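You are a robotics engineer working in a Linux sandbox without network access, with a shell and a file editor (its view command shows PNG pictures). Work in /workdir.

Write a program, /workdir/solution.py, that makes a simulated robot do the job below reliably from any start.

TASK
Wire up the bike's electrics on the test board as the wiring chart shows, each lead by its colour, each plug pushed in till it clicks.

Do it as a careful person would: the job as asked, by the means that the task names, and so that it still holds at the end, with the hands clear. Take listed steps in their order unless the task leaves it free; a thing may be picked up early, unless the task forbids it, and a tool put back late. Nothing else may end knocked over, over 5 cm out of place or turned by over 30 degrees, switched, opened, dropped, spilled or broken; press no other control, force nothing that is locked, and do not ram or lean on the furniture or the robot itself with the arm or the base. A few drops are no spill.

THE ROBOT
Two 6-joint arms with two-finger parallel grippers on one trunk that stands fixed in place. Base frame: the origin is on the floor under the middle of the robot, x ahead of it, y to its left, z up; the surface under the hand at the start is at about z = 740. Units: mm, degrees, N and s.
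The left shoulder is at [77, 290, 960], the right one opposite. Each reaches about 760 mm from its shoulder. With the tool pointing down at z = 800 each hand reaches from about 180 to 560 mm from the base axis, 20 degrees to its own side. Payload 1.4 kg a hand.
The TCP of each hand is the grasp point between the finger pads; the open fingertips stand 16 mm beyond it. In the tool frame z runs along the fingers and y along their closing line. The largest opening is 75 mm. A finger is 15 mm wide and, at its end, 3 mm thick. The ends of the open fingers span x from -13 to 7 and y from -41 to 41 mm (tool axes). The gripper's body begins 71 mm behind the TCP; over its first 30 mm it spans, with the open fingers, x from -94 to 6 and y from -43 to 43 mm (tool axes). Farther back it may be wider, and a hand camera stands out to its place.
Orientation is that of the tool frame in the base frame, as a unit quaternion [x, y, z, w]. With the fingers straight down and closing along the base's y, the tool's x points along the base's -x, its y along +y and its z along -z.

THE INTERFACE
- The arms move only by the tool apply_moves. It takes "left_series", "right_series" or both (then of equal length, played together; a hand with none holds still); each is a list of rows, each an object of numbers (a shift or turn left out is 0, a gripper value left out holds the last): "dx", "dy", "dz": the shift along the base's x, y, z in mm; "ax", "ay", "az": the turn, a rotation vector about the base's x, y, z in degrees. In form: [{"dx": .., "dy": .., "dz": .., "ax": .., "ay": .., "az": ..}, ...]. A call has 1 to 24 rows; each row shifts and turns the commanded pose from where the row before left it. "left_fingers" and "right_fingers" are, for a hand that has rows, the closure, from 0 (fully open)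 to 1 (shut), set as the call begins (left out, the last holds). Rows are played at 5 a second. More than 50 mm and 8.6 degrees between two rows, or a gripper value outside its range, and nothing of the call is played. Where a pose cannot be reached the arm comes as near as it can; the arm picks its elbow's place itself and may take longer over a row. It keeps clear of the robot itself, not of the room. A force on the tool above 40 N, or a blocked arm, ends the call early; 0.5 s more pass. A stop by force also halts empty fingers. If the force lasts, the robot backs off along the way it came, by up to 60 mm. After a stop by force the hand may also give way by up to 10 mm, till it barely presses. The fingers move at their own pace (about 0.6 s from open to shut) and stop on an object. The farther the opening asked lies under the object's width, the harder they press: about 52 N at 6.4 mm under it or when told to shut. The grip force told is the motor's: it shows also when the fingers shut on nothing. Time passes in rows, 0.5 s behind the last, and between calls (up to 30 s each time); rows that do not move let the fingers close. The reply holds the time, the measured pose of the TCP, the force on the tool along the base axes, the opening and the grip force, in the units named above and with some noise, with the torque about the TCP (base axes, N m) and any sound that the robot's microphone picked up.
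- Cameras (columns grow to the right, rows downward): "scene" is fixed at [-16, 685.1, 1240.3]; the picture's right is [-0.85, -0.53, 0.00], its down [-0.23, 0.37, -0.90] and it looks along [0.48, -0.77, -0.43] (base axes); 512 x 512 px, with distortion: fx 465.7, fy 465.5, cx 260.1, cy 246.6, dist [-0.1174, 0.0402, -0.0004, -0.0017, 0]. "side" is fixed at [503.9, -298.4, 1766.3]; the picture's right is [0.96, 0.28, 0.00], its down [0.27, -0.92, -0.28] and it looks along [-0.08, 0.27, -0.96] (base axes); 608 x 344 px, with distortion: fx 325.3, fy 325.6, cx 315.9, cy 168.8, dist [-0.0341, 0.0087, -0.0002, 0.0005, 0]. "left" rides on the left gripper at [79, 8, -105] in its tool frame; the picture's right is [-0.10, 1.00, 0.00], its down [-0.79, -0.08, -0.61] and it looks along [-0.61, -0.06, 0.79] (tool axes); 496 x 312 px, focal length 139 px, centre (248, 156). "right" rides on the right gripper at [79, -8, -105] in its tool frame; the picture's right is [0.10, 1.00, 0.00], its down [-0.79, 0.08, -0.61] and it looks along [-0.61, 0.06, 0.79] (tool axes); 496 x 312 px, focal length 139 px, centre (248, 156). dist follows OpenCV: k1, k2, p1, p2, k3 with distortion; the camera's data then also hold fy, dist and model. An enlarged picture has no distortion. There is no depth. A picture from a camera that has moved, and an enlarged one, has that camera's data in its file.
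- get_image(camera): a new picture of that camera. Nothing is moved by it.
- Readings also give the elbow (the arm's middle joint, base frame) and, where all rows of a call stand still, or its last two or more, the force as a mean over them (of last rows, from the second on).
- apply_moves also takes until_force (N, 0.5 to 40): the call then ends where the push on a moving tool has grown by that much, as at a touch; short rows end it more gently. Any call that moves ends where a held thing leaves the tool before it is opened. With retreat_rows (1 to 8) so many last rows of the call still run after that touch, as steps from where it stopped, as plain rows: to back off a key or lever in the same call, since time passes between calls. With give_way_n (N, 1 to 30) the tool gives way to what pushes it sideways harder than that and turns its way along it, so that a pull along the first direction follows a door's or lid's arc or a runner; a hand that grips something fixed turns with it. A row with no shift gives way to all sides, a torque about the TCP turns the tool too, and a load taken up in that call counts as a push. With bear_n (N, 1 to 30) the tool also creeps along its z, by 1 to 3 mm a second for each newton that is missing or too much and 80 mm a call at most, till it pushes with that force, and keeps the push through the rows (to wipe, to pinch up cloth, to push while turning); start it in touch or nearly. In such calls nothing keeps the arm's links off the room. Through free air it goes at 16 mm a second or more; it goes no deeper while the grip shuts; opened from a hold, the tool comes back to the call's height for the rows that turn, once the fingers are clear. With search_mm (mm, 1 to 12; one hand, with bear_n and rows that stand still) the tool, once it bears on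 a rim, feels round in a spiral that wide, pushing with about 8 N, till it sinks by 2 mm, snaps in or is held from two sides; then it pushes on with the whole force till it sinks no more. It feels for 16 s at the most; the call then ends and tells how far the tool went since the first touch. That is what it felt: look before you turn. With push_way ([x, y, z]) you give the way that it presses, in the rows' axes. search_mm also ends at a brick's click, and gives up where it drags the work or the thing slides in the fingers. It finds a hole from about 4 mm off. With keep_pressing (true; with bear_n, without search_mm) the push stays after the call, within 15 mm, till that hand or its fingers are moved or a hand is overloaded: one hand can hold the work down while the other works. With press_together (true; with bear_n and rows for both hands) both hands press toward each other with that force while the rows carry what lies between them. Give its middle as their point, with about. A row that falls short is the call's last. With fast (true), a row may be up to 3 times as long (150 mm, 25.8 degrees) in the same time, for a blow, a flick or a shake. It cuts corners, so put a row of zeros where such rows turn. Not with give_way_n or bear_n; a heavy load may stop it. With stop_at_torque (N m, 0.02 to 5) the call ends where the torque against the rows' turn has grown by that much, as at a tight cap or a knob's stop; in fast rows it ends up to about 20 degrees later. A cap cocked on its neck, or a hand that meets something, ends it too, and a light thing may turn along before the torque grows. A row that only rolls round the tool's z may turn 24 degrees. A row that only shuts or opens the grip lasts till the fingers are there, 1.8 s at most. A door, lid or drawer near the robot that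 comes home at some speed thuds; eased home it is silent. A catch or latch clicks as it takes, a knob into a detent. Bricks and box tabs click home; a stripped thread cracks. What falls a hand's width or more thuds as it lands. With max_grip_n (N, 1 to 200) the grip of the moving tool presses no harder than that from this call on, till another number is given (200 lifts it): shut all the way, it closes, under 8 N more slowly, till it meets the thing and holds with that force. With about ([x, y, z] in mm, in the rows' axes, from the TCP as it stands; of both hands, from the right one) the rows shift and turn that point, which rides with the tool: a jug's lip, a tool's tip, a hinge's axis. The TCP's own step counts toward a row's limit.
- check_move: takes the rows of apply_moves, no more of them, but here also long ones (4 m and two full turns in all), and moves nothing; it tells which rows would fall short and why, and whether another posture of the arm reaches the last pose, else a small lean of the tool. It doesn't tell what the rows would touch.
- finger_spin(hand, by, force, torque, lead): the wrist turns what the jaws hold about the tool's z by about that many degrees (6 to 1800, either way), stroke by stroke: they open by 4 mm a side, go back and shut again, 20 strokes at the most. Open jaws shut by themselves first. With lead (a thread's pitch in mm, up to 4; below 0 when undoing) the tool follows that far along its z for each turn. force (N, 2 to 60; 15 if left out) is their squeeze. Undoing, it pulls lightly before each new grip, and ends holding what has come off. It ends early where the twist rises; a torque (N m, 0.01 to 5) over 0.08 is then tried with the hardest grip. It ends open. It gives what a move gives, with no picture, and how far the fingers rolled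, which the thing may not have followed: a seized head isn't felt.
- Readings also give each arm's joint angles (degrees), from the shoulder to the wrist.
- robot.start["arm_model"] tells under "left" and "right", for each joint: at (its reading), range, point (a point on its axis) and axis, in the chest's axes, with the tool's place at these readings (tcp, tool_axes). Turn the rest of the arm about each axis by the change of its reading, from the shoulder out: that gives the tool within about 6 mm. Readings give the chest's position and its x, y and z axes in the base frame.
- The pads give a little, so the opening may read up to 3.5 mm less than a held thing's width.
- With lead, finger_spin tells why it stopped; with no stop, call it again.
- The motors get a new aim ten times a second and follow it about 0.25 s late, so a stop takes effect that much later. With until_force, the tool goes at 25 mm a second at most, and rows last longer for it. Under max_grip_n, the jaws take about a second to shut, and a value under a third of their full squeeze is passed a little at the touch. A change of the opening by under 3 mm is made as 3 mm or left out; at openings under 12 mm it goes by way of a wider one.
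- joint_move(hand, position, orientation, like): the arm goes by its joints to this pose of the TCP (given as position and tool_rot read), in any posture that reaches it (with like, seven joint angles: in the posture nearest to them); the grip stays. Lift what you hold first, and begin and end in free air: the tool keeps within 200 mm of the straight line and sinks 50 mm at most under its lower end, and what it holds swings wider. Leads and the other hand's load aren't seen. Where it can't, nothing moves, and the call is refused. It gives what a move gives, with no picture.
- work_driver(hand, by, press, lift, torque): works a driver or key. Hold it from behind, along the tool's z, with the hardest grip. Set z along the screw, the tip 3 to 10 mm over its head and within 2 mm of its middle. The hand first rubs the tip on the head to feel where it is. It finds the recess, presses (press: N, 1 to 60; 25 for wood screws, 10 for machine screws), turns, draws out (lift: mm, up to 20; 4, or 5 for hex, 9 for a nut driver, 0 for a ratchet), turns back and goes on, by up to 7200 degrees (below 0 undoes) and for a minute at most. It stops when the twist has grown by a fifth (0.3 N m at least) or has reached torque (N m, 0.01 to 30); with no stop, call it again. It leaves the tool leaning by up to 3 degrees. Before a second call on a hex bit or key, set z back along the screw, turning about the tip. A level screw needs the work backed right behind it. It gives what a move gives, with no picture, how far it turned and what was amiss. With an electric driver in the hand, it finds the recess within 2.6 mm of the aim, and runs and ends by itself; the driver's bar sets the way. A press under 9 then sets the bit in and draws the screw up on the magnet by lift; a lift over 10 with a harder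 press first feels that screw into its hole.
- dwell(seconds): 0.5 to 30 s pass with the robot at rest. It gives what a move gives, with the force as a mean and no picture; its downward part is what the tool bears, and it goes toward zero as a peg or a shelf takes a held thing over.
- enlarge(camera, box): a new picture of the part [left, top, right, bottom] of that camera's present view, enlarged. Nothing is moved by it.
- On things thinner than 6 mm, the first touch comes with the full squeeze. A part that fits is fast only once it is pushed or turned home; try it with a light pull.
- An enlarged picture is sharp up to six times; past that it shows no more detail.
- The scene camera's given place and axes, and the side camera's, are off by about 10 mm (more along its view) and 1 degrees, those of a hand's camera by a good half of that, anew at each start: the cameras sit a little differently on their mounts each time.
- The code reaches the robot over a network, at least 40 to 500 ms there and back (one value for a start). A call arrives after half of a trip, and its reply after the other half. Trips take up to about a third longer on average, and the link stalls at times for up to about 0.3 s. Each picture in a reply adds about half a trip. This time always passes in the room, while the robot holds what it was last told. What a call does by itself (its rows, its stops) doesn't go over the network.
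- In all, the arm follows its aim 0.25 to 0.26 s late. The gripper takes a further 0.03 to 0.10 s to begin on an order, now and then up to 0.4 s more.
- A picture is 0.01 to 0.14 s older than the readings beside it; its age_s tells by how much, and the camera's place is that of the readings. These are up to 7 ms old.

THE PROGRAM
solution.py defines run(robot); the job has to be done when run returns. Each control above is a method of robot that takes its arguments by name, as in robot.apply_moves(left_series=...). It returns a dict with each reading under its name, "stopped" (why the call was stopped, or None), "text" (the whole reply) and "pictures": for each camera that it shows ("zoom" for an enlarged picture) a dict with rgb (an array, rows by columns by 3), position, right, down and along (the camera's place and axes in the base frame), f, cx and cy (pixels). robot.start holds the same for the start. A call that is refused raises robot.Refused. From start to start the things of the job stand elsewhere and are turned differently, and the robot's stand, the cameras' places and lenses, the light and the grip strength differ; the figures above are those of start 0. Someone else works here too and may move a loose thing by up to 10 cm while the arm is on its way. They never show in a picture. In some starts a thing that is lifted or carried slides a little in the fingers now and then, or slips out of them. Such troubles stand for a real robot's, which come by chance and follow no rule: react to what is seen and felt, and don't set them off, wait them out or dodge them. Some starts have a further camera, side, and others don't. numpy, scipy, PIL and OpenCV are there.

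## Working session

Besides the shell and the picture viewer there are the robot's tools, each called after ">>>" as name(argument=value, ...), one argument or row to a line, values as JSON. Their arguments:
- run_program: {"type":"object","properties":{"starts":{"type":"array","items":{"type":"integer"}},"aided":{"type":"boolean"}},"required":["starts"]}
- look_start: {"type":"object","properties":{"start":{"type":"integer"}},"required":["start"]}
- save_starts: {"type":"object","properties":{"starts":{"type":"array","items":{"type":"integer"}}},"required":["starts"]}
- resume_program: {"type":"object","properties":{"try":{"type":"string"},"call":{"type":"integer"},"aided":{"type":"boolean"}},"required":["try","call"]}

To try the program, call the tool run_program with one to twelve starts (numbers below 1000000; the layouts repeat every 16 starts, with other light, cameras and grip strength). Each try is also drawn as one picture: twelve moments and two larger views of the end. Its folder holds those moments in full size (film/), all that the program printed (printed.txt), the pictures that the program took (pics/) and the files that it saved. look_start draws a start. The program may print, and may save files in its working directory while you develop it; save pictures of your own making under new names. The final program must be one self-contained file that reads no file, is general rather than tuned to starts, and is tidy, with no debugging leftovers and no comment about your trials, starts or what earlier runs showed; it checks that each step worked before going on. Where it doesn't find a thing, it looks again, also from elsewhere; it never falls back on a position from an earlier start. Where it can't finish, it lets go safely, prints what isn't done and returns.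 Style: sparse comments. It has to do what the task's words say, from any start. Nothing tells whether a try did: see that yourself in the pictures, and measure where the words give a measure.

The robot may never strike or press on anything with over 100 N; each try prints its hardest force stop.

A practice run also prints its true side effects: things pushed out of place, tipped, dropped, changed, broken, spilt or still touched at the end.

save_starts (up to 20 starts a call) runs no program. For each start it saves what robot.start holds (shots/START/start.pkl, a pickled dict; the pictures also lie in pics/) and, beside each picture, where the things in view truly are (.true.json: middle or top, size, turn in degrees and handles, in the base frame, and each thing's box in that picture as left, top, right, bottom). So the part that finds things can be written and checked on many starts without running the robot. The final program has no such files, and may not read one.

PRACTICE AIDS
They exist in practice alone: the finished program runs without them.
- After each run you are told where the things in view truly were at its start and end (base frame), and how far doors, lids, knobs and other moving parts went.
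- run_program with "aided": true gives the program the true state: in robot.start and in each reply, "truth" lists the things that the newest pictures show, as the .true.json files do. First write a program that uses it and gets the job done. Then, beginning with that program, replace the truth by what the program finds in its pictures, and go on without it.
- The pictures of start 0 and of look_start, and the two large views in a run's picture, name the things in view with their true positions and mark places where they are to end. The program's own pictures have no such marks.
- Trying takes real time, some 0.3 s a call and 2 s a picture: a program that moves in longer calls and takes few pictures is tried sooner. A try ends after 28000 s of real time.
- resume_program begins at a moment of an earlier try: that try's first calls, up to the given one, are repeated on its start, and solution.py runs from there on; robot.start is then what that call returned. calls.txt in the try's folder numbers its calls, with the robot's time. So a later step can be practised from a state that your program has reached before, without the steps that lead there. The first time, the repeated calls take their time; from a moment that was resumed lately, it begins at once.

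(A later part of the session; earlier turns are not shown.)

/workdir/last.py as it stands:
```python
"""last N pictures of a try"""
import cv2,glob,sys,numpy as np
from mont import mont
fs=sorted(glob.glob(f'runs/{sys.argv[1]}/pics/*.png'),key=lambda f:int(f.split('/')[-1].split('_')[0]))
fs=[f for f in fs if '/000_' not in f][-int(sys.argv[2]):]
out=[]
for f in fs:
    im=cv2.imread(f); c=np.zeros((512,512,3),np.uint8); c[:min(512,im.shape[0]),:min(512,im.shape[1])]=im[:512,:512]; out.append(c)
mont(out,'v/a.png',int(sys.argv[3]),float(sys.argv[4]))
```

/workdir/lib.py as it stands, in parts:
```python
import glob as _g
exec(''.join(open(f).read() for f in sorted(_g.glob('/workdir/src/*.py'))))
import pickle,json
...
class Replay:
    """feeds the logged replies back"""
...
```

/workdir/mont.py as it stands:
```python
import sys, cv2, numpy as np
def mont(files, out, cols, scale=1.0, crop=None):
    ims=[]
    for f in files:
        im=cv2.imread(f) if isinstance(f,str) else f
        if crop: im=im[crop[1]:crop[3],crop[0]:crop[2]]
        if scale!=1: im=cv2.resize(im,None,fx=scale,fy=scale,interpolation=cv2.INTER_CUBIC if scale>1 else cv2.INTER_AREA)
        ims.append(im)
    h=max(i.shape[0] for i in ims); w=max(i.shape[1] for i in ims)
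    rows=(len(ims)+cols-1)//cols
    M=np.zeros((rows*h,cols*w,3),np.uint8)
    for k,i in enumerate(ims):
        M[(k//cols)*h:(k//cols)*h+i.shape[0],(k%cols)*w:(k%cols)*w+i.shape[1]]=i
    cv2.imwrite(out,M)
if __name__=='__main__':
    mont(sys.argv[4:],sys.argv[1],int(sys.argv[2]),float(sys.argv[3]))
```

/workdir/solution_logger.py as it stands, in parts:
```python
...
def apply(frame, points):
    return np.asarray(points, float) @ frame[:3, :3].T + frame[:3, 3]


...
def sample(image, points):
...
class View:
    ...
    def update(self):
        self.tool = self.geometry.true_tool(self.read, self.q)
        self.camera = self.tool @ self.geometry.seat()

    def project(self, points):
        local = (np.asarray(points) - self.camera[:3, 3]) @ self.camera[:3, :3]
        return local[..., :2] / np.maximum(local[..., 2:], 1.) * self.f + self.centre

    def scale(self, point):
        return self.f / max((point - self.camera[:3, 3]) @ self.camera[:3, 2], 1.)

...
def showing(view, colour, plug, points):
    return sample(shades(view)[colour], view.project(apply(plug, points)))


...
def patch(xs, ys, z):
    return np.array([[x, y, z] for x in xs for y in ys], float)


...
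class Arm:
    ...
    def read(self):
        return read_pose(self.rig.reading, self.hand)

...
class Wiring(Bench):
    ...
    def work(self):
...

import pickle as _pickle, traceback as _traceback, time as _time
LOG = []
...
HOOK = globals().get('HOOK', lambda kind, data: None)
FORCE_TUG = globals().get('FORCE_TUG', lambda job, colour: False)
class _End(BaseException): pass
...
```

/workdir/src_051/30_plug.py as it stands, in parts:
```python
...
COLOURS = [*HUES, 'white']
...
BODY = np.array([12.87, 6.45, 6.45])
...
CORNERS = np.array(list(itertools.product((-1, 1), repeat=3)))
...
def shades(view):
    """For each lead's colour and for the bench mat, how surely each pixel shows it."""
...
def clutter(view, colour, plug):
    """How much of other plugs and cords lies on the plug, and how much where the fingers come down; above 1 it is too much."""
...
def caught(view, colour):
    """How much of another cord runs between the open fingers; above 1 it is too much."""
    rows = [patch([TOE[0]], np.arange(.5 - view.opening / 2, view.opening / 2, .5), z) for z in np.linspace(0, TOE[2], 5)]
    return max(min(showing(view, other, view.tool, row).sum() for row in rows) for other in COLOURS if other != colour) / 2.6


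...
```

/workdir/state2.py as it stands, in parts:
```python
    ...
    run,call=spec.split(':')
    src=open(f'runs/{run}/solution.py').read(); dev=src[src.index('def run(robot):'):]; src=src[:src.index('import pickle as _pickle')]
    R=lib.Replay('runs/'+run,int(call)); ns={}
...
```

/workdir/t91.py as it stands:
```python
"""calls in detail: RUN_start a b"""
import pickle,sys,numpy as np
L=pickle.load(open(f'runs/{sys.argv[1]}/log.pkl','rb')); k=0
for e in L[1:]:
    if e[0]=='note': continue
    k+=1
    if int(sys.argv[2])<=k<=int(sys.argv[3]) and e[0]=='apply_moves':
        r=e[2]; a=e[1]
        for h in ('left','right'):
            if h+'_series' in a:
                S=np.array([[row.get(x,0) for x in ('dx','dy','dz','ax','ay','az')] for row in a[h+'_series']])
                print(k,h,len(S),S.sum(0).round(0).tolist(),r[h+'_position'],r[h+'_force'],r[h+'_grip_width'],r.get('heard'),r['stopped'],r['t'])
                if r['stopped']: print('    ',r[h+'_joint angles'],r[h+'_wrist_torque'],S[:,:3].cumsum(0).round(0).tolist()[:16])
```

View /workdir/v/b.png

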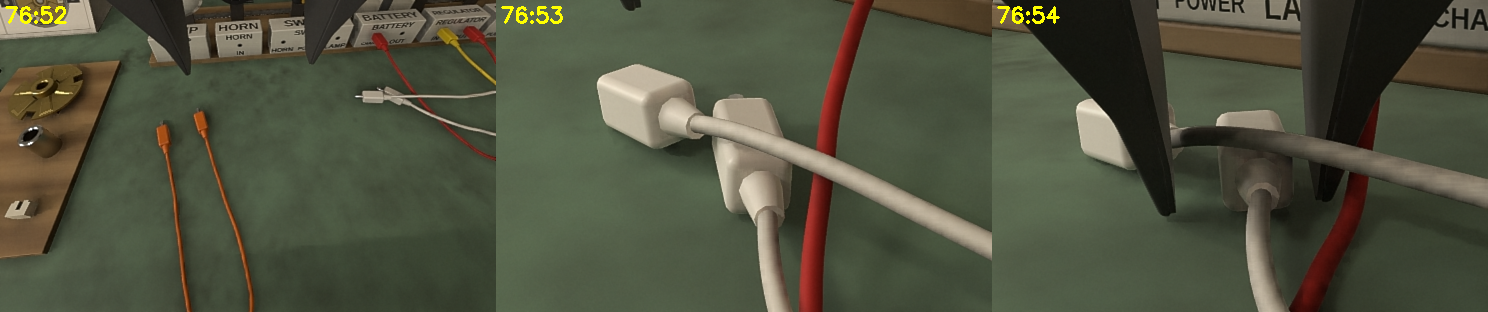

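```bash
cd /workdir && cp solution_logger.py solution.py; python3 last.py 053_start76 7 4 .7; cat src/30_plug.py
```

```text
# Hue and saturation of the leads once the socket blocks are taken as white.
HUES = {'red': (2, .76), 'orange': (24, .83), 'yellow': (50, .81), 'green': (134, .62), 'blue': (222, .71), 'purple': (271, .57)}
COLOURS = [*HUES, 'white']
# A plug: x along its pin, origin in the middle of its body.
BODY = np.array([12.87, 6.45, 6.45])
ROUNDING = 2.47
PIN_TIP = np.array([22.87, 0., 0.])
TAIL = np.array([-23., 0., 0.])
CORD = 390.
SLEEVE = np.array([[-16., 3.62], [-18, 3.32], [-20, 3.02]])
Plug = collections.namedtuple('Plug', 'colour pose score cover crowding', defaults=(0., 0.))
CORNERS = np.array(list(itertools.product((-1, 1), repeat=3)))


def ramp(value, low, high):
    return np.clip((value - low) / (high - low), 0, 1).astype(np.float32)


def shades(view):
    """For each lead's colour and for the bench mat, how surely each pixel shows it."""
    if view.shades is None:
        balanced = cv2.GaussianBlur((view.rgb / view.geometry.white).astype(np.float32), (0, 0), .6) + np.float32(.004)
        hue, saturation, value = cv2.split(cv2.cvtColor(balanced, cv2.COLOR_RGB2HSV))
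        greenness = balanced[..., 1] / balanced[..., ::2].mean(-1)
        mat = (greenness > 1.1) & (saturation < .35)
        tint = cv2.GaussianBlur(np.log(balanced[..., ::2] / balanced[..., 1:2]), (0, 0), .6)
        level, mat_tint = (np.median(value[mat]), np.median(tint[mat], 0)) if mat.mean() > .05 else (.5, np.full(2, -.2))
        view.shades = {
            'mat': ramp(-np.linalg.norm(tint - mat_tint, axis=-1) / np.linalg.norm(mat_tint), -.65, -.35),
            'white': ramp(-saturation, -.24, -.14) * ramp(-greenness, -1.12, -1.05) * ramp(value / level, .95, 1.3)}
        for name, (own_hue, own_saturation) in HUES.items():
            width = 11 if own_hue < 60 else 22
            floor = .7 if name in ('orange', 'yellow') else .55
            view.shades[name] = (ramp(-np.abs(wrap(hue - own_hue)), -1.3 * width, -.8 * width) * ramp(value, .07, .13)
                                 * ramp(saturation / own_saturation, floor - .13, floor + .13))
    return view.shades


def outline(view, plug):
    """Points of the plug's silhouette: place in the plug, outward direction in the picture, and radius."""
    core = CORNERS * (BODY - ROUNDING)
    corners = view.project(apply(plug, core))
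    hull = cv2.convexHull(corners.astype(np.float32), returnPoints=False)[:, 0]
    scale = view.scale(plug[:3, 3])
    points, normals, radii = [], [], []
    for a, b in zip(hull, np.roll(hull, -1)):
        edge = corners[b] - corners[a]
        normal = unit(np.array([edge[1], -edge[0]]) + 1e-9)
        normal *= np.sign(normal @ (corners[a] - corners.mean(0)))
        count = int(np.linalg.norm(edge) / scale / 1.3) + 1
        for t in (np.arange(count) + .5) / count:
            points.append(core[a] + t * (core[b] - core[a]))
            normals.append(normal)
            radii.append(ROUNDING)
    points, normals, radii = np.array(points), np.array(normals), np.array(radii)
    root, end = view.project(apply(plug, [[-BODY[0], 0, 0], [-BODY[0] - 25, 0, 0]]))
    rim = view.project(apply(plug, points)) + normals * ROUNDING * scale
    along = unit(end - root + 1e-9)
    across = np.array([along[1], -along[0]])
    free = (np.abs((rim - root) @ across) > 4.6 * scale) | ((rim - root) @ along < -4.6 * scale)
    points, normals, radii = list(points[free]), list(normals[free]), list(radii[free])
    for (x, radius), sign in itertools.product(SLEEVE, (-1, 1)):
        pixel = view.project(apply(plug, [x, 0, 0])) + sign * across * radius * scale
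        if cv2.pointPolygonTest(corners[hull].astype(np.float32), tuple(map(float, pixel)), True) < -2.5 * scale:
            points.append([x, 0, 0])
            normals.append(sign * across)
            radii.append(radius)
    return np.array(points), np.array(normals), np.array(radii)


def rim_distance(view, plug, points, normals, radii):
    world = apply(plug, points)
    pixels = view.project(world)
    depth = (world - view.camera[:3, 3]) @ view.camera[:3, 2]
    return pixels, radii * view.f / depth * np.sqrt(1 + (view.flat(pixels) * normals).sum(1) ** 2)


def find_edges(view, colour, pixels, normals, reach):
    """Along each normal, the shift to where the plug's colour ends, and how clear that edge is."""
    steps = np.arange(-np.ceil(reach) - 3, np.ceil(reach) + 3.1, .5)
    lines = pixels[:, None] + steps[:, None] * normals[:, None]
    lines = lines + np.array([-1, 0, 1])[:, None, None, None] * (normals[:, ::-1] * [1, -1])[:, None]
    rgb = sample(view.rgb.astype(np.float32), lines).mean(0) / view.geometry.white
    shade, mat = (sample(shades(view)[name], lines).mean(0) for name in (colour, 'mat'))
    slope = ndimage.gaussian_filter1d(rgb, 1.6, axis=1, order=1)
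    slope = np.linalg.norm(slope - .6 * slope.mean(-1, keepdims=True), axis=-1)
    within, beyond = np.roll(shade, 5, 1), np.roll(shade, -6, 1)
    trust = within * (1.15 - beyond if colour == 'white' else 1 - beyond)
    trust = np.maximum(trust * (.6 + .4 * np.roll(mat, -6, 1)), (1 - np.roll(mat, 5, 1)) * np.roll(mat, -6, 1))
    score = np.sqrt(slope) * trust * np.exp(-.5 * (steps / (1.2 * reach)) ** 2) * (np.abs(steps) <= reach)
    rows = np.arange(len(pixels))
    peak = (slope >= np.roll(slope, 1, 1)) & (slope > np.roll(slope, -1, 1))
    best = np.clip((score * peak).argmax(1), 1, len(steps) - 2)
    a, b, c = (slope[rows, best + k] for k in (-1, 0, 1))
    shift = steps[best] + .5 * np.clip((a - c) / (2 * (a - 2 * b + c) - 1e-9), -1, 1)
    return shift, np.minimum((score * peak)[rows, best] / .08, 1) * inside(pixels, 4)


def fit_plug(views, colour, plug, prior, reach=4.):
    """Fits the plug's silhouette. Returns its pose and the share of the outline that was found."""
    for span in (reach, reach, .6 * reach, 1.5, 1., 1.):
        seen = []
        for view in views:
            points, normals, radii = outline(view, plug)
            pixels, offset = rim_distance(view, plug, points, normals, radii)
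            scale = view.scale(plug[:3, 3])
            shift, clear = find_edges(view, colour, pixels + normals * offset[:, None], normals, max(span * scale, 2))
            seen.append((view, points, normals, radii, (pixels * normals).sum(1) + offset + shift, clear, .6 + .15 * scale))

        def misses(candidate):
            out = []
            for view, points, normals, radii, edge, _, noise in seen:
                pixels, offset = rim_distance(view, candidate, points, normals, radii)
                out.append(((pixels * normals).sum(1) + offset - edge) / noise)
            return np.concatenate(out + [prior(candidate)])

        clear = np.concatenate([s[5] for s in seen])
        miss = misses(plug)
        jac = np.array([(misses(plug @ nudge(.05 * e)) - miss) / .05 for e in np.eye(6)]).T
        step, weight = np.zeros(6), np.ones(len(miss))
        for softness in (3, 2, 1, 1):
            weight[:len(clear)] = clear / (1 + ((miss + jac @ step)[:len(clear)] / (softness * max(span / 2, .7))) ** 2)
            step = -np.linalg.solve((jac.T * weight) @ jac + .003 * np.eye(6), (jac.T * weight) @ miss)
        plug = plug @ nudge(step)
    return plug, float(np.mean((clear > .4) & (np.abs(miss + jac @ step)[:len(clear)] < 1.2)))


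def lying(table, slack=1., pitch=4.):
    def prior(plug):
        tilt = np.degrees(plug[2, :2])
        return np.array([plug[2, 3] - table - BODY[2] - .06 * abs(tilt[1]), tilt[0] / pitch, tilt[1] / 10]) / slack
    return prior


def seated_in(home):
    def prior(plug):
        return difference(inverse(home) @ plug, np.eye(4)) / [6, 3, .1, 15, 1, 1.5]
    return prior


def bench_map(view, world, height):
    """The picture's colours laid flat on the board's frame, a pixel to the millimetre."""
    pixels = view.project(apply(world.frame(), MAP_POINTS + [0, 0, height]))
    seen = inside(pixels, 2) & ~(sample(gripper_mask(view), pixels) > 0)
    return {name: sample(shade, pixels) * seen for name, shade in shades(view).items()}, seen


def gripper_mask(view):
    mask = np.zeros((HEIGHT, WIDTH), np.uint8)
    for sign in (-1, 1):
        y = view.opening / 2
        finger = [[x, sign * (y + out), z] for x, out, z in
                  ((6, 0, 16), (6, 3, 16), (-8, 0, 16), (6, 30, -71), (6, 0, -71), (-94, 0, -71), (-94, 20, -71))]
        cv2.fillConvexPoly(mask, cv2.convexHull(view.project(apply(view.tool, finger)).astype(np.int32)), 1)
    return mask


MAP_ORIGIN = np.array([-440., -520.])
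MAP_POINTS = np.stack(np.meshgrid(np.arange(440) + MAP_ORIGIN[0], np.arange(1040) + MAP_ORIGIN[1], [0.], indexing='ij'), -1)[:, :, 0]


def on_map(layer, points):
    """A bench map's values at points given in the board's frame."""
    return sample(layer, (np.asarray(points)[..., :2] - MAP_ORIGIN + .5)[..., ::-1])


def follow_cord(layer, point, angle, step=6.):
    """Places and headings along a cord in a bench map, a step apart."""
    trail = []
    for _ in range(int(CORD / step)):
        angles = angle + np.arange(-40, 41, 4.)
        rays = point + np.array([way(a) for a in angles])[:, None] * np.arange(3., 24, 2)[:, None]
        support = on_map(layer, rays) @ np.linspace(1.5, .5, rays.shape[1]) / rays.shape[1] * np.cos(np.radians(angles - angle)) ** 2
        if support.max() < .2:
            break
        angle = angles[support.argmax()]
        point = point + step * way(angle)
        trail.append(pose(point, turn('z', angle)))
    return trail


def plug_template(angle):
    x, y = np.meshgrid(np.arange(-36, 37.), np.arange(-36, 37.), indexing='ij')
    c, s = way(angle)[:2]
    along, across = x * c + y * s, np.abs(y * c - x * s)
    parts = [((np.abs(along) < 11.5) & (across < 5.5), .7), ((along < -14) & (along > -24) & (across < 2.5), .2),
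             ((along < -24) & (along > -34) & (across < 1.8), .1), ((along > 19) & (along < 28) & (across < 3), -.25),
             ((along < -21) & (along > -32) & (across > 6) & (across < 9), -.15),
             ((np.abs(along) < 12) & (across > 11) & (across < 14), -.2)]
    return sum(mask * weight / mask.sum() for mask, weight in parts).ravel()


ANGLES = np.arange(-180, 180, 6.)
TEMPLATES = np.array([plug_template(a) for a in ANGLES], np.float32)


def spot_plugs(shade):
    """Places and headings in a bench map that look like a plug with its cord, best first."""
    thick = cv2.GaussianBlur(shade, (0, 0), 3.5)
    padded = np.pad(shade, 36)
    rows, columns = np.nonzero(thick[::2, ::2] > .66)
    if not 0 < len(rows) < 4000:
        return []
    places = np.c_[rows, columns] * 2
    scores = np.array([padded[i:i + 73, j:j + 73].ravel() for i, j in places]) @ TEMPLATES.T
    found = []
    for k in np.argsort(-scores.max(1)):
        if scores[k].max() > .55 and all(np.linalg.norm(places[k] + MAP_ORIGIN - f[0]) > 13 for f in found):
            found.append((places[k] + MAP_ORIGIN, ANGLES[scores[k].argmax()], scores[k].max()))
    return found


def showing(view, colour, plug, points):
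    return sample(shades(view)[colour], view.project(apply(plug, points)))


def colour_of(view, plug):
    body = [[x, y, z] for x in (-10, -5, 0, 5) for y in (-3, 0, 3) for z in (0, 4)]
    shares = {colour: showing(view, colour, plug, body).mean() for colour in COLOURS}
    shares['white'] = .3 * shares['white'] + .15 * (1 - showing(view, 'mat', plug, body).mean())
    best = max(shares, key=shares.get)
    return best if shares[best] > .17 else None


def tail(view, colour, plug):
    """How clearly a cord leaves the plug at its back."""
    points = [[[x, y * width, z] for y in np.linspace(-1, 1, 9)] for x, width, z in ((-22, 1, 0), (-29, 3, -1), (-35, 5, -2), (-41, 8, -3))]
    return showing(view, colour, plug, points).max(1).mean()


def patch(xs, ys, z):
    return np.array([[x, y, z] for x in xs for y in ys], float)


def clutter(view, colour, plug):
    """How much of other plugs and cords lies on the plug, and how much where the fingers come down; above 1 it is too much."""
    hull = cv2.convexHull(view.project(apply(plug, np.r_[CORNERS * BODY, CORNERS * [0, 4, 4] - [26, 0, 0]])).astype(np.float32))
    top = np.r_[patch(np.arange(-11, 9, 1.5), (-3.5, -1.2, 1.2, 3.5), 6.4), patch(np.arange(-25, -14, 1.5), (-1, 1), 3)]
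    cover = max(showing(view, other, plug, top).mean() / (2 if other == 'white' else 1) for other in COLOURS if other != colour)
    sides = []
    for sign in (-1, 1):
        side = patch(np.arange(-16, 1, 1.5), sign * np.arange(9., 17.5, 1.5), -4)
        apart = [cv2.pointPolygonTest(hull, tuple(map(float, pixel)), True) < -1.5 for pixel in view.project(apply(plug, side))]
        sides.append(np.max([showing(view, other, plug, side) * (apart if other == colour else 1) for other in COLOURS], 0).mean())
    return cover / .08, max(sides) / .36


def caught(view, colour):
    """How much of another cord runs between the open fingers; above 1 it is too much."""
    rows = [patch([TOE[0]], np.arange(.5 - view.opening / 2, view.opening / 2, .5), z) for z in np.linspace(0, TOE[2], 5)]
    return max(min(showing(view, other, view.tool, row).sum() for row in rows) for other in COLOURS if other != colour) / 2.6


def fit_between_fingers(view, colour, guess, table):
    """The plug's pose from close by: level, unless it clearly shows otherwise."""
    level = fit_plug([view], colour, guess, lying(table, 3., .15), 5.)
    fits = [fit_plug([view], colour, guess, lying(table, 3.), 5.)]
    if fits[0][1] < .7:
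        fits += [fit_plug([view], colour, guess @ nudge([0, 0, lift, roll, dip, 0]), lying(table, 8.), 5.)
                 for lift, roll, dip in ((2, 0, 10), (4, 0, 20), (2, 30, 0), (2, -30, 0))]
    floor = min(table, BENCH) - 3
    fits = [fit for fit in fits if fit[1] > level[1] + .07 and apply(fit[0], CORNERS * (BODY - 1))[:, 2].min() > floor]
    return max(fits + [level], key=lambda fit: fit[1])


def settle_on(view, colour, plug, reach):
    """The plug lying near a guess, pin first, and how well it fits."""
    plug, share = fit_plug([view], colour, plug, lying(BENCH, .5), reach)
    reverse = plug @ nudge([0, 0, 0, 0, 0, 180])
    if tail(view, colour, reverse) > tail(view, colour, plug) + .3:
        plug, share = fit_plug([view], colour, reverse, lying(BENCH, .5), 2.)
    return plug, share * (colour_of(view, plug) == colour)


def find_plugs(view, world, colours):
    """The loose plugs in a picture, surest first."""
    maps, _ = bench_map(view, world, BODY[2])
    on_mat = cv2.blur(maps['mat'], (61, 61)) > .25
    found = []
    for colour in colours:
        for place, angle, score in spot_plugs(maps[colour] * on_mat * (MAP_POINTS[..., 0] < -6))[:4]:
            plug, share = settle_on(view, colour, world.frame() @ pose([*place, BODY[2]], turn('z', angle)), 4.)
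            found.append(Plug(colour, plug, share * score))
    kept = []
    for plug in sorted(found, key=lambda p: -p.score):
        if plug.score > .3 and all(distance(plug.pose, other.pose) > (10 if plug.score > .6 or other.colour != plug.colour else 34)
                                   for other in kept):
            kept.append(Plug(*plug[:3], *clutter(view, plug.colour, plug.pose)))
    return kept


def read_chart(view, world):
    """Each socket's colour, from the order of the wires under the chart's terminals; None if that is unclear."""
    across, up = np.meshgrid(np.arange(1.1, -1.1, -.002), np.arange(.7, -.2, -.006))
    pixels = view.project(view.camera[:3, 3] + 400 * np.stack([np.ones_like(up), across, up], -1) @ world.frame()[:3, :3].T)
    balanced = cv2.GaussianBlur(sample((view.rgb / view.geometry.white).astype(np.float32), pixels), (0, 0), .8)
    hue, saturation, value = cv2.split(cv2.cvtColor(balanced, cv2.COLOR_RGB2HSV))
    saturation = saturation * inside(pixels) * (value > .15)
    hues = np.array([own for own, _ in HUES.values()])
    pairs = np.array([pair for pair in itertools.combinations(SOCKETS, 2) if pair[1] - pair[0] > 400])
    votes = collections.Counter()
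    for row_hue, row in zip(hue, saturation):
        wires = find_peaks(row, height=.3, prominence=.2, width=(0, 14))[0]
        if not 12 <= len(wires) <= 18:
            continue
        names = np.array(list(HUES))[np.abs(wrap(row_hue[wires, None] - hues)).argmin(1)]
        for first, last in itertools.product(wires[:3], wires[-3:]):
            expected = first + (SOCKETS - pairs[:, :1]) / (pairs[:, 1:] - pairs[:, :1]) * (last - first)
            gaps = np.abs(expected[..., None] - wires) / (expected[:, -1] - expected[:, 0])[:, None, None]
            for gap in gaps[(gaps.min(-1) < .012).sum(1) == 12]:
                chart = tuple(str(names[g.argmin()]) if g.min() < .012 else 'white' for g in gap)
                votes[chart] += all(chart.count(colour) == 2 for colour in COLOURS)
    ranked = votes.most_common(2) + [(None, 0)] * 2
    return ranked[0][0] if ranked[0][1] > 2 * ranked[1][1] + 2 else None
```

View /workdir/v/a.png

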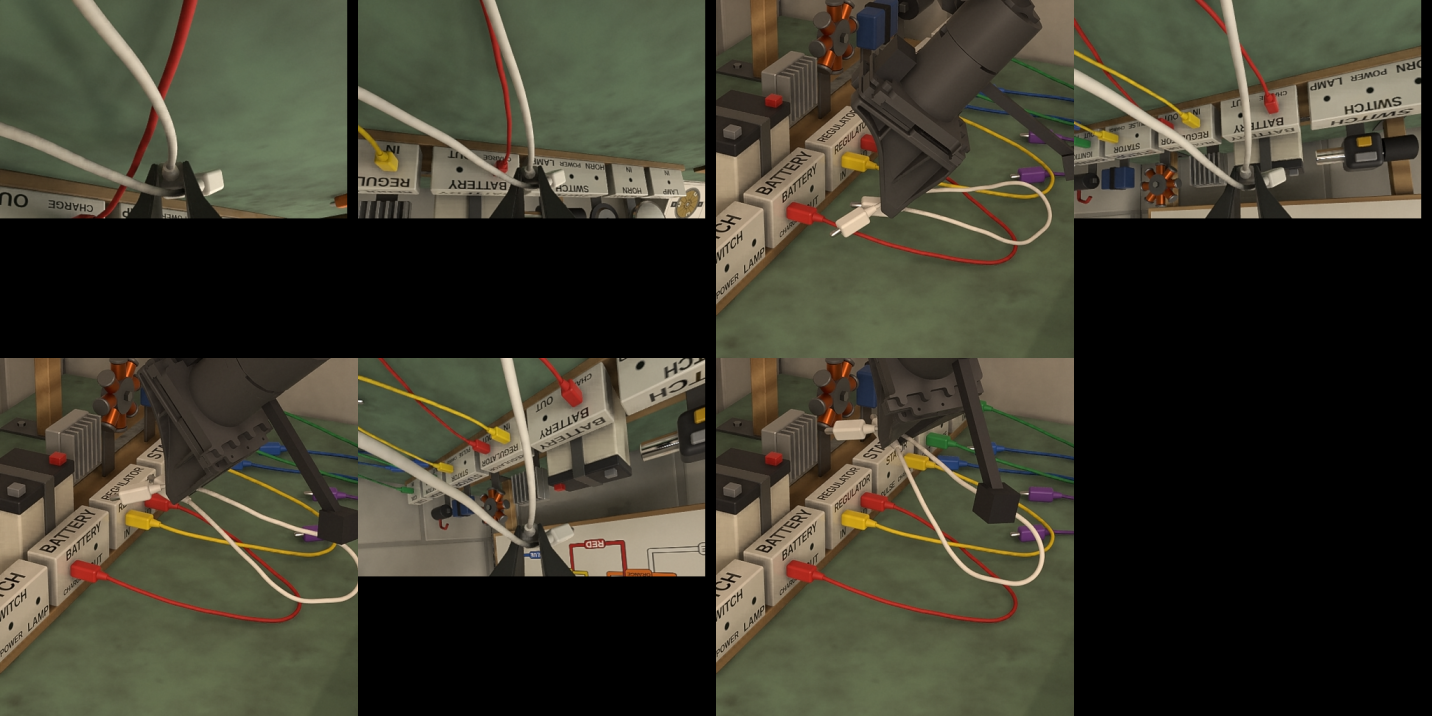

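```bash
cd /workdir && cat > t92.py <<'E'
"""caches the views in which plugs were looked at closely / touched: t92.py RUN_start ..."""
import sys,pickle,os
import lib, numpy as np
os.makedirs('cache',exist_ok=True)
for run in sys.argv[1:]:
    src=open(f'runs/{run}/solution.py').read(); src=src[:src.index('import pickle as _pickle')]
    R=lib.Replay('runs/'+run,10**6); ns={}; out=[]
    def pack(view): return dict(rgb=view.rgb,camera=view.camera,tool=view.tool,f=view.f,centre=view.centre,white=view.geometry.white.copy(),opening=view.opening)
    def note(kind,**d):
        fr=sys._getframe(1)
        if kind in('close','touch'): out.append((kind,R.n,pack(fr.f_locals['view']),d))
        elif kind=='scan': out.append((kind,R.n,pack(fr.f_locals['view']),d))
        elif kind in('shut','trouble','take','try'): out.append((kind,R.n,None,d))
    ns['note']=note; ns['LOG']=[]; ns['ROBOT']=R; ns['FORCE_TUG']=lambda *a:False; exec(src,ns)
    job=ns['Wiring'](R)
    try: job.work()
    except lib.Replay.End: pass
    except Exception as e: print(run,'error',repr(e)[:80])
    pickle.dump(out,open(f'cache/{run}.pkl','wb')); print(run,R.n,len(out),flush=True)
E
time (ls -d runs/051_* runs/046_* runs/037_* runs/038_* | sed 's/runs.//' | OMP_NUM_THREADS=1 xargs -P2 -n4 python3 t92.py > t92.out 2>&1); wc -l t92.out; grep error t92.out | head; du -sh cache
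```

```text
53 t92.out
1.3G	cache
real	7m48.700s
user	14m28.256s
sys	0m31.717s
```

```bash
cd /workdir && cat t92.out | grep -v "^0[0-9][0-9]_start[0-9]* [0-9]* [0-9]*$" | head -5; awk '{s+=$3} END{print s}' t92.out; cat > cv.py <<'E'
import pickle,glob,types,numpy as np
def load_src():
    ns={'note':lambda *a,**k:None}; exec(''.join(open(f).read() for f in sorted(glob.glob('src/*.py'))),ns); return ns
def mkview(ns,p):
    v=ns['View'].__new__(ns['View']); v.__dict__.update({k:p[k] for k in('rgb','camera','tool','f','centre','opening')}); v.shades=None; v.geometry=types.SimpleNamespace(white=p['white']); return v
def items(kinds):
    for f in sorted(glob.glob('cache/*.pkl')):
        L=pickle.load(open(f,'rb'))
        for i,(kind,n,p,d) in enumerate(L):
            if kind in kinds: yield f[6:-4].replace('_start','/'),n,kind,p,d,L[i+1:i+6]
E
cat > t93.py <<'E'
import cv,cv2,numpy as np,pickle
from mont import mont
ns=cv.load_src(); globals().update({k:v for k,v in ns.items() if k[0]!='_'})
def crossed(view, colour, plug):
    hull = cv2.convexHull(view.project(apply(plug, np.r_[CORNERS * BODY, CORNERS * [0, 4, 4] - [26, 0, 0]])).astype(np.float32))
    widths=[]
    for y in (-12,-9,9,12):
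        line = patch(np.arange(-16, 12, .5), [y], 7.5)
        apart = [cv2.pointPolygonTest(hull, tuple(map(float, pixel)), True) < -1.5 for pixel in view.project(apply(plug, line))]
        widths.append((showing(view, colour, plug, line)*apart).sum()*.5)
    return widths
out=[]
for run,n,kind,p,d,nxt in cv.items(['close']):
    if d['share']<.45: continue
    v=cv.mkview(ns,p); w=crossed(v,d['colour'],d['plug'])
    out.append((min(w),run,n,d['colour'],np.round(w,1).tolist(),round(d['crowding'],1),p['rgb'],[(k,e.get('opening') or e.get('text','')[:30]) for k,_,_,e in nxt if k in('shut','trouble')][:1]))
out.sort(key=lambda o:-o[0]); print(len(out),[sum(o[0]>t for o in out) for t in(.3,1,2,3,5)])
ims=[]
for o in out[:24]:
    print(*o[1:6],o[7]); im=np.ascontiguousarray(o[6][::-1,::-1,::-1][:,80:420]); cv2.putText(im,f'{o[1]}:{o[2]} {o[0]:.1f}',(4,28),0,.9,(0,255,255),2); ims.append(im)
mont(ims,'v/a.png',8,.58)
E
python3 t93.py
```

```text
replay diverged at 137 enlarge apply_moves
replay diverged at 139 enlarge apply_moves
replay diverged at 264 enlarge apply_moves
replay diverged at 153 enlarge apply_moves
replay diverged at 267 enlarge apply_moves
5139
758 [np.int64(2), np.int64(2), np.int64(0), np.int64(0), np.int64(0)]
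046/60 247 white [3.799999952316284, 1.7000000476837158, 6.900000095367432, 5.0] 0.6 [('trouble', 'the fingers did not get down b')]
051/76 212 white [5.099999904632568, 7.5, 1.2000000476837158, 16.0] 1.4 [('trouble', 'something lies on or beside th')]
037/38 44 purple [0.0, 0.0, 0.0, 0.0] 0.0 [('shut', 12.0)]
037/38 65 purple [0.0, 0.0, 0.0, 0.0] 0.4 [('shut', 12.0)]
037/38 103 purple [0.0, 0.0, 0.0, 0.0] 0.8 [('shut', 12.0)]
037/38 134 blue [0.0, 0.0, 0.0, 0.0] 0.0 [('shut', 12.0)]
037/38 161 blue [0.0, 0.0, 0.0, 0.0] 0.0 [('shut', 12.0)]
037/38 189 green [0.0, 0.0, 0.0, 0.0] 0.1 [('shut', 11.8)]
037/38 221 green [0.0, 0.0, 0.0, 0.0] 0.0 [('shut', 12.0)]
037/38 245 red [0.0, 0.0, 0.0, 0.0] 0.1 [('shut', 12.0)]
037/38 273 red [0.0, 0.0, 0.0, 0.0] 0.0 [('shut', 12.0)]
037/38 301 yellow [0.0, 0.0, 0.0, 0.0] 0.0 [('shut', 12.0)]
037/38 329 yellow [0.0, 0.0, 0.0, 0.0] 0.0 [('shut', 12.0)]
037/38 358 white [0.0, 0.0, 0.0, 0.0] 0.0 [('shut', 12.0)]
037/38 387 white [0.0, 0.0, 0.0, 0.0] 1.1 [('trouble', 'the fingers did not get down b')]
037/38 409 white [0.0, 0.0, 0.0, 0.0] 0.2 [('shut', 12.0)]
037/38 437 orange [0.0, 0.0, 0.0, 0.0] 0.0 [('shut', 12.0)]
037/38 467 orange [0.0, 0.0, 0.0, 0.0] 0.0 [('shut', 12.0)]
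037/39 42 red [0.0, 0.0, 0.0, 0.0] 0.0 [('shut', 11.9)]
037/39 70 red [0.0, 0.0, 0.0, 0.0] 0.2 [('shut', 12.2)]
037/39 97 yellow [0.0, 0.0, 0.0, 0.0] 0.0 [('shut', 11.9)]
037/39 130 yellow [0.0, 0.0, 0.0, 0.0] 0.0 [('shut', 11.9)]
037/39 158 white [0.0, 0.0, 0.0, 0.0] 0.0 [('shut', 11.9)]
037/39 186 white [0.0, 0.0, 0.0, 0.0] 0.0 [('shut', 11.9)]
```

View /workdir/v/a.png

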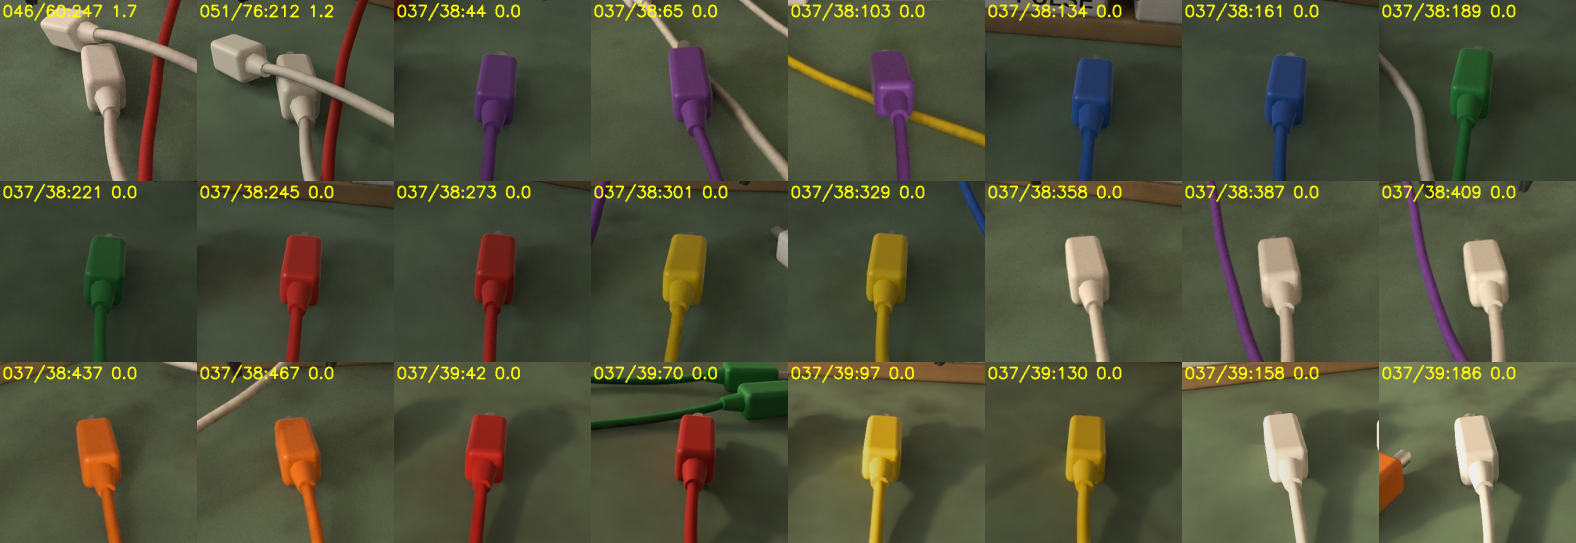

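```bash
cd /workdir && cat > t93.py <<'E'
import cv,cv2,numpy as np,pickle,sys
from mont import mont
ns=cv.load_src(); globals().update({k:v for k,v in ns.items() if k[0]!='_'})
def crossed(view, colour, plug):
    hull = cv2.convexHull(view.project(apply(plug, np.r_[CORNERS * BODY, CORNERS * [0, 4, 4] - [26, 0, 0]])).astype(np.float32))
    widths=[]
    for sign in (-1,1):
        line = patch(np.arange(-18, 13, 1.), sign*np.array([9,11,13]), 7.5)
        apart = [cv2.pointPolygonTest(hull, tuple(map(float, pixel)), True) < -1.5 for pixel in view.project(apply(plug, line))]
        widths.append((showing(view, colour, plug, line)*apart).mean())
    return widths
out=[]
for run,n,kind,p,d,nxt in cv.items([sys.argv[1]]):
    v=cv.mkview(ns,p)
    for colour,plug,share in ([(d['colour'],d['plug'],d['share'])] if kind=='close' else [f[:3] for f in d['found']]):
        if share<.45: continue
        w=crossed(v,colour,plug); c=v.project(plug[:3,3]); r=int(v.scale(plug[:3,3])*35)
        crop=cv2.resize(cv2.getRectSubPix(p['rgb'],(2*r,2*r),tuple(map(float,c))),(190,190)) if min(w)>0 else None
        out.append((min(w),run,n,colour,np.round(w,2).tolist(),round(share,1),crop,[(k,e.get('opening') or e.get('text','')[:30]) for k,_,_,e in nxt if k in('shut','trouble')][:1]))
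out.sort(key=lambda o:-o[0]); print(len(out),[int(sum(o[0]>t for o in out)) for t in(.01,.03,.05,.08,.12)])
ims=[]
for o in out[:24]:
    if o[6] is None: break
    if sys.argv[1]=='close': print(*o[1:4],round(o[0],2),o[5],o[7])
    im=np.ascontiguousarray(o[6][::-1,::-1,::-1]); cv2.putText(im,f'{o[1]}:{o[2]} {o[0]:.2f}',(2,16),0,.55,(0,255,255),1); ims.append(im)
mont(ims,sys.argv[2],8,1)
E
python3 t93.py close v/a.png & python3 t93.py scan v/b.png; wait; python3 - <<'E'
import cv2,numpy as np
a,b=cv2.imread('/workdir/v/a.png'),cv2.imread('/workdir/v/b.png')
W=max(a.shape[1],b.shape[1]); p=lambda i:np.pad(i,((0,6),(0,W-i.shape[1]),(0,0)))
cv2.imwrite('/workdir/v/a.png',np.vstack([p(a),p(b)]))
E
```

```text
758 [5, 5, 5, 5, 4]
046/71 272 purple 0.26 0.5 [('trouble', 'the fingers did not get down b')]
051/76 212 white 0.26 0.6 [('trouble', 'something lies on or beside th')]
051/76 220 white 0.25 0.7 [('shut', 12.2)]
046/60 247 white 0.12 0.8 [('trouble', 'the fingers did not get down b')]
046/71 269 purple 0.09 0.5 [('trouble', 'the fingers did not get down b')]
051/72 592 orange 0.0 0.9 [('shut', 11.8)]
7557 [31, 5, 0, 0, 0]
```

View /workdir/v/a.png

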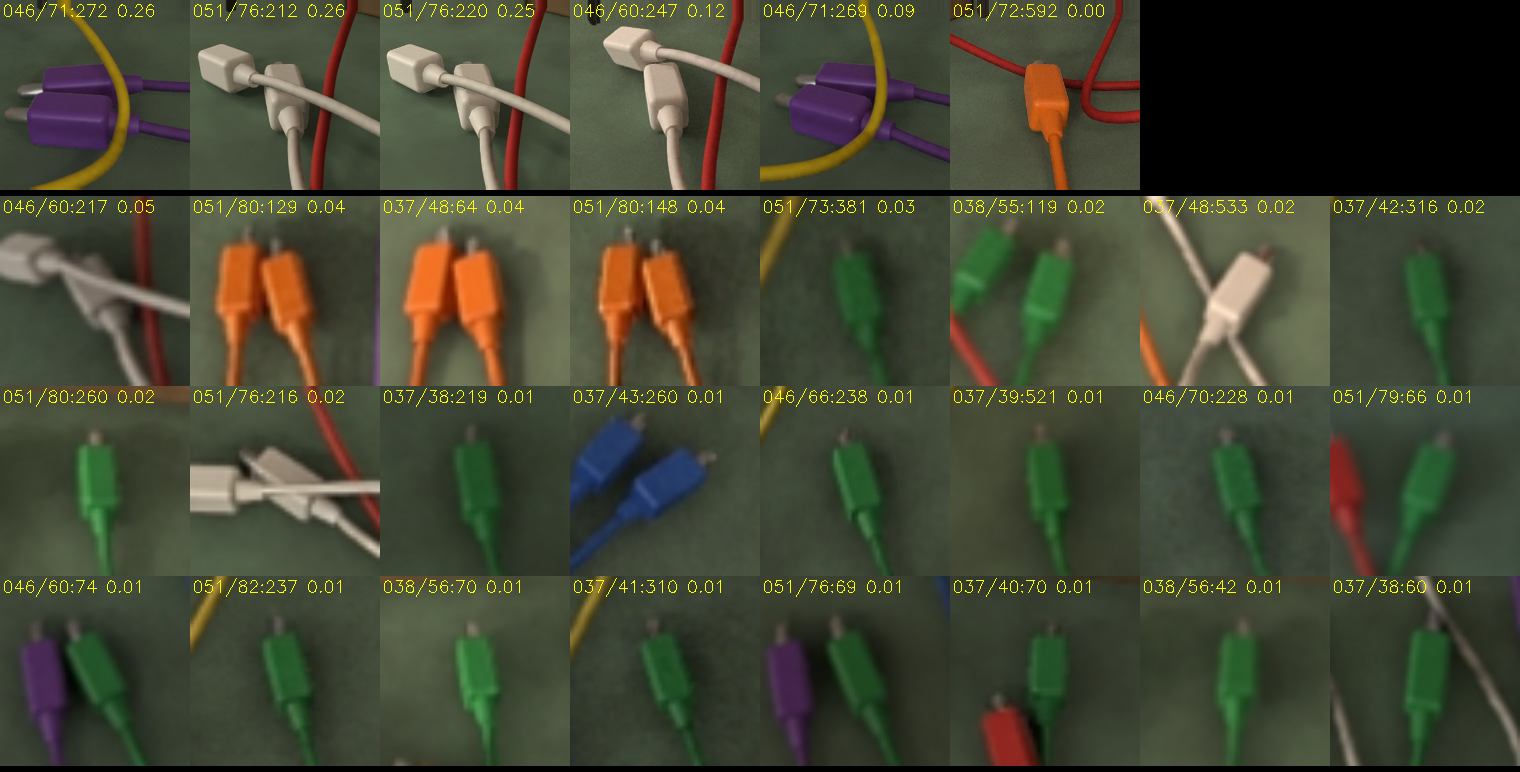

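```bash
cd /workdir && python3 - <<'E'
def sub(f,a,b):
    s=open(f).read(); assert s.count(a)==1,(f,a,s.count(a)); open(f,'w').write(s.replace(a,b))
s=open('src/30_plug.py').read()
a=s.index('def clutter('); b=s.index('def caught(')
s=s[:a]+'''def clutter(view, colour, plug):
    """How much of other plugs and cords lies on the plug, and how much where the fingers come down; above 1 it is too much."""
    hull = cv2.convexHull(view.project(apply(plug, np.r_[CORNERS * BODY, CORNERS * [0, 4, 4] - [26, 0, 0]])).astype(np.float32))

    def shown(name, points):
        apart = [cv2.pointPolygonTest(hull, tuple(map(float, pixel)), True) < -1.5 for pixel in view.project(apply(plug, points))]
        return showing(view, name, plug, points) * (apart if name == colour else 1)

    top = np.r_[patch(np.arange(-11, 9, 1.5), (-3.5, -1.2, 1.2, 3.5), 6.4), patch(np.arange(-25, -14, 1.5), (-1, 1), 3)]
    cover = max(showing(view, other, plug, top).mean() / (2 if other == 'white' else 1) for other in COLOURS if other != colour)
    # The lead's own cord, lying across the plug, shows only beside it.
    crossing = min(shown(colour, patch(np.arange(-18, 13), sign * np.arange(9, 14, 2), 7.5)).mean() for sign in (-1, 1))
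    sides = [patch(np.arange(-16, 1, 1.5), sign * np.arange(9., 17.5, 1.5), -4) for sign in (-1, 1)]
    crowding = max(np.max([shown(name, side) for name in COLOURS], 0).mean() for side in sides)
    return max(cover / .08, crossing / .05), crowding / .36


'''+s[b:]
s=s.replace('''        apart = [cv2.pointPolygonTest(hull, tuple(map(float, pixel)), True) < -1.5 for pixel in view.project(apply(plug, points))]
        return showing(view, name, plug, points) * (apart if name == colour else 1)
''','''        pixels = view.project(apply(plug, points))
        apart = name != colour or [cv2.pointPolygonTest(hull, tuple(map(float, pixel)), True) < -1.5 for pixel in pixels]
        return sample(shades(view)[name], pixels) * apart
''')
open('src/30_plug.py','w').write(s)
E
python3 show.py 051_start80 -s | awk '$1>=105 && $1<=146' | cut -c1-150; python3 t91.py 051_start80 121 127 | cut -c1-230; echo; python3 show.py 051_start74 -s | awk '($1>=150 && $1<=172) || ($1>=203 && $1<=214)' | cut -c1-150;  python3 t91.py 051_start74 166 171 | cut -c1-230; python3 t91.py 051_start74 211 213 | cut -c1-330
```

```text
105 p35 touch colour=purple toe=0.84 pitch=0.68 rise=1.3 share=0.47 off=[3.1 -1.8 -0.5] plug=(369 65 -37°)
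106 p35 shut opening=12.2
111 p36 sight socket=2 holes=[3 4] shift=[0.2 0.0 -0.0]
119 p36 probe now=[9.0 1.1 2.7]
120 p36 push now=[6.9 1.4 2.9] clicked=False stopped=None
121 p36 push now=[7.1 1.0 3.9] clicked=False stopped=None
122 p36 push now=[13.7 -0.0 0.1] clicked=False stopped=None
122 p36 try socket=2 aim=[0 0] clicked=False
124 p36 trouble colour=purple text=stopped in row 2 (left hand): the force on the tool passed its limit at 40 N (the readings are from after the stop)
129 p37 scan w(425 70 -6°)99 y(352 140 -20°)97/1.0 w(438 118 -14°)96 y(366 186 -15°)93 g(432 -78 7°)87 g(426 -30 6°)86 o(379 293 2°)65/2.0 o(373 276 1
131 p38 scan w(439 118 -13°)98 y(353 139 -19°)98/0.8 w(426 70 -5°)97 y(367 185 -15°)95 g(427 -31 7°)85 g(432 -79 8°)81 o(374 275 18°)64/1.0 o(379 292 
133 p39 scan y(351 140 -19°)97/0.8 w(424 70 -6°)91 g(425 -31 7°)90 g(430 -79 7°)85 y(366 185 -17°)82 w(445 116 -13°)82 w(434 118 -13°)63 o(373 275 16°
135 p40 scan w(438 117 -14°)99 w(425 70 -6°)99 y(351 139 -19°)98/0.8 y(366 185 -15°)95 g(426 -32 7°)87 g(431 -79 8°)84 o(373 275 19°)68/0.9 p(491 156 
135 p40 unplug colour=purple socket=1
138 p41 seated socket=1 share=1.0 off=[-0.1 0.4 -0.0 -1.3 -0.0 0.1]
140 p41 shut opening=11.8
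141 p41 pulled now=[-54.7 0.5 -32.7] heard=pop opening=11.8
141 p41 spot cost=63.5 spot=(388 229 -1°)
141 p41 put colour=purple spot=(388 229 -1°)
121 left 24 [-1.0, 0.0, -1.0, 0.0, 0.0, 0.0] [456.7, 169.9, 794.1] [-3.2, -0.5, -0.2] 12.2 None None 179.2
122 left 24 [-0.0, 0.0, -0.0, -0.0, 0.0, -0.0] [463.4, 169.0, 790.4] [5.8, -2.1, -9.4] 12.2 None None 184.6
123 left 5 [-31.0, -1.0, -7.0, 0.0, 3.0, -1.0] [460.8, 166.1, 789.1] [16.2, -1.4, -14.8] 12.2 None None 186.2
124 left 2 [-22.0, 3.0, 3.0, 2.0, 4.0, -0.0] [461.4, 166.3, 791.3] [-1.3, 1.0, 1.6] 12.2 None stopped in row 2 (left hand): the force on the tool passed its limit at 40 N (the readings are from after the stop); the commanded pose 
     [21.2, 26.8, 0.0, 127.4, -14.3, 102.1, 19.3] [-0.19, -0.34, -0.07] [[-22.0, 3.0, 3.0], [-22.0, 3.0, 3.0]]
125 left 6 [-38.0, -0.0, -1.0, -0.0, 0.0, 0.0] [459.8, 166.0, 790.5] [-1.4, 1.4, -0.7] 12.2 None stopped in row 6 (left hand): the force on the tool passed its limit at 40 N (the readings are from after the stop); the commanded po
     [21.8, 26.4, 0.0, 133.0, -24.8, 103.5, 20.8] [-0.16, -0.29, -0.06] [[-8.0, -0.0, -0.0], [-15.0, -0.0, -0.0], [-23.0, -0.0, -0.0], [-30.0, -0.0, -1.0], [-38.0, -0.0, -1.0], [-38.0, -0.0, -1.0]]
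126 left 4 [0.0, 0.0, 0.0, 0.0, 0.0, 0.0] [458.5, 165.9, 789.6] [-0.8, 0.2, -1.8] 25.0 None None 190.4
127 left 5 [-12.0, 0.0, 49.0, 0.0, 0.0, -0.0] [446.1, 165.0, 837.4] [1.0, -0.3, -2.3] 25.0 None None 192.0

154 p39 probe now=[3.7 -2.8 -0.1]
155 p39 push now=[2.0 -3.7 1.3] clicked=False stopped=None
155 p39 try socket=10 aim=[0 0] clicked=False
163 p39 probe now=[6.6 -0.2 3.4]
164 p39 push now=[7.6 0.6 2.6] clicked=False stopped=None
165 p39 push now=[9.2 0.6 3.3] clicked=False stopped=None
167 p39 push now=[10.1 0.8 1.1] clicked=False stopped=None
167 p39 try socket=10 aim=[0 2] clicked=False
168 p39 trouble colour=yellow text=the yellow plug did not go in
204 p49 close colour=yellow plug=(401 -113 5°) share=1.0 crowding=0.00
209 p50 touch colour=yellow toe=-0.07 pitch=0.76 rise=-0.45 share=1.0 off=[0.3 1.1 0.1] plug=(401 -112 5°)
210 p50 shut opening=12.0
212 p50 trouble colour=yellow text=stopped in row 22 (right hand): the arm was blocked; the commanded pose is now the measured one
212 p50 spot cost=165.8 spot=(371 -87 -0°)
212 p50 put colour=yellow spot=(371 -87 -0°)
213 p50 resync gap=[-6.7 -6.4 -22.4 -0.9 4.5 0.1]
166 right 24 [-0.0, -0.0, -0.0, 0.0, 0.0, 0.0] [458.2, -183.1, 792.0] [3.3, 1.2, -2.4] 12.0 None None 330.7
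167 right 1 [0.0, 0.0, 0.0, 0.0, 0.0, 0.0] [458.3, -183.3, 791.6] [0.9, 0.7, -0.2] 12.0 None None 332.0
168 right 6 [-43.0, 0.0, -10.0, -0.0, 3.0, 1.0] [454.3, -181.3, 791.4] [19.4, 1.5, -16.3] 11.7 None None 334.3
169 right 2 [-1.0, 3.0, 3.0, 2.0, -6.0, -1.0] [454.9, -181.2, 792.3] [-0.8, -1.4, 0.8] 11.7 None stopped in row 2 (right hand): the force on the tool passed its limit at 40 N (the readings are from after the stop); the commanded p
     [19.2, 24.6, 0.0, 136.3, -27.3, 100.9, 19.2] [0.09, -0.19, 0.04] [[-1.0, 3.0, 3.0], [-1.0, 3.0, 3.0]]
170 right 4 [0.0, 0.0, 0.0, 0.0, 0.0, 0.0] [452.6, -182.1, 792.0] [0.3, -0.5, -1.0] 24.9 None None 338.1
171 right 5 [-13.0, -1.0, 49.0, -0.0, 1.0, -0.0] [440.3, -182.5, 839.3] [0.7, -0.3, -1.9] 24.9 None None 340.1
211 right 3 [-10.0, 3.0, 37.0, 0.0, -0.0, 0.0] [379.1, -107.9, 786.1] [4.7, 3.8, -2.6] 12.0 None None 413.9
212 right 22 [35.0, -1.0, 452.0, 21.0, -49.0, 23.0] [408.9, -123.6, 1146.4] [0.7, 0.0, -0.4] 12.0 None stopped in row 22 (right hand): the arm was blocked; the commanded pose is now the measured one 420.1
     [27.1, -18.7, 0.0, 108.7, 19.9, 90.4, -0.6] [-0.06, 0.1, -0.05] [[0.0, 0.0, 2.0], [1.0, 0.0, 8.0], [1.0, 1.0, 19.0], [3.0, 1.0, 33.0], [4.0, 2.0, 52.0], [6.0, 2.0, 75.0], [8.0, 3.0, 101.0], [10.0, 4.0, 128.0], [12.0, 4.0, 157.0], [14.0, 3.0, 187.0], [16.0, 3.0, 217.0], [19.0, 3.0, 246.0], [21.0, 2.0, 276.0], [23.0, 2.0, 306
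213 right 16 [-79.0, 40.0, -356.0, -5.0, 36.0, -25.0] [336.8, -77.0, 812.7] [-0.2, 0.1, 1.8] 12.0 None None 424.4
```

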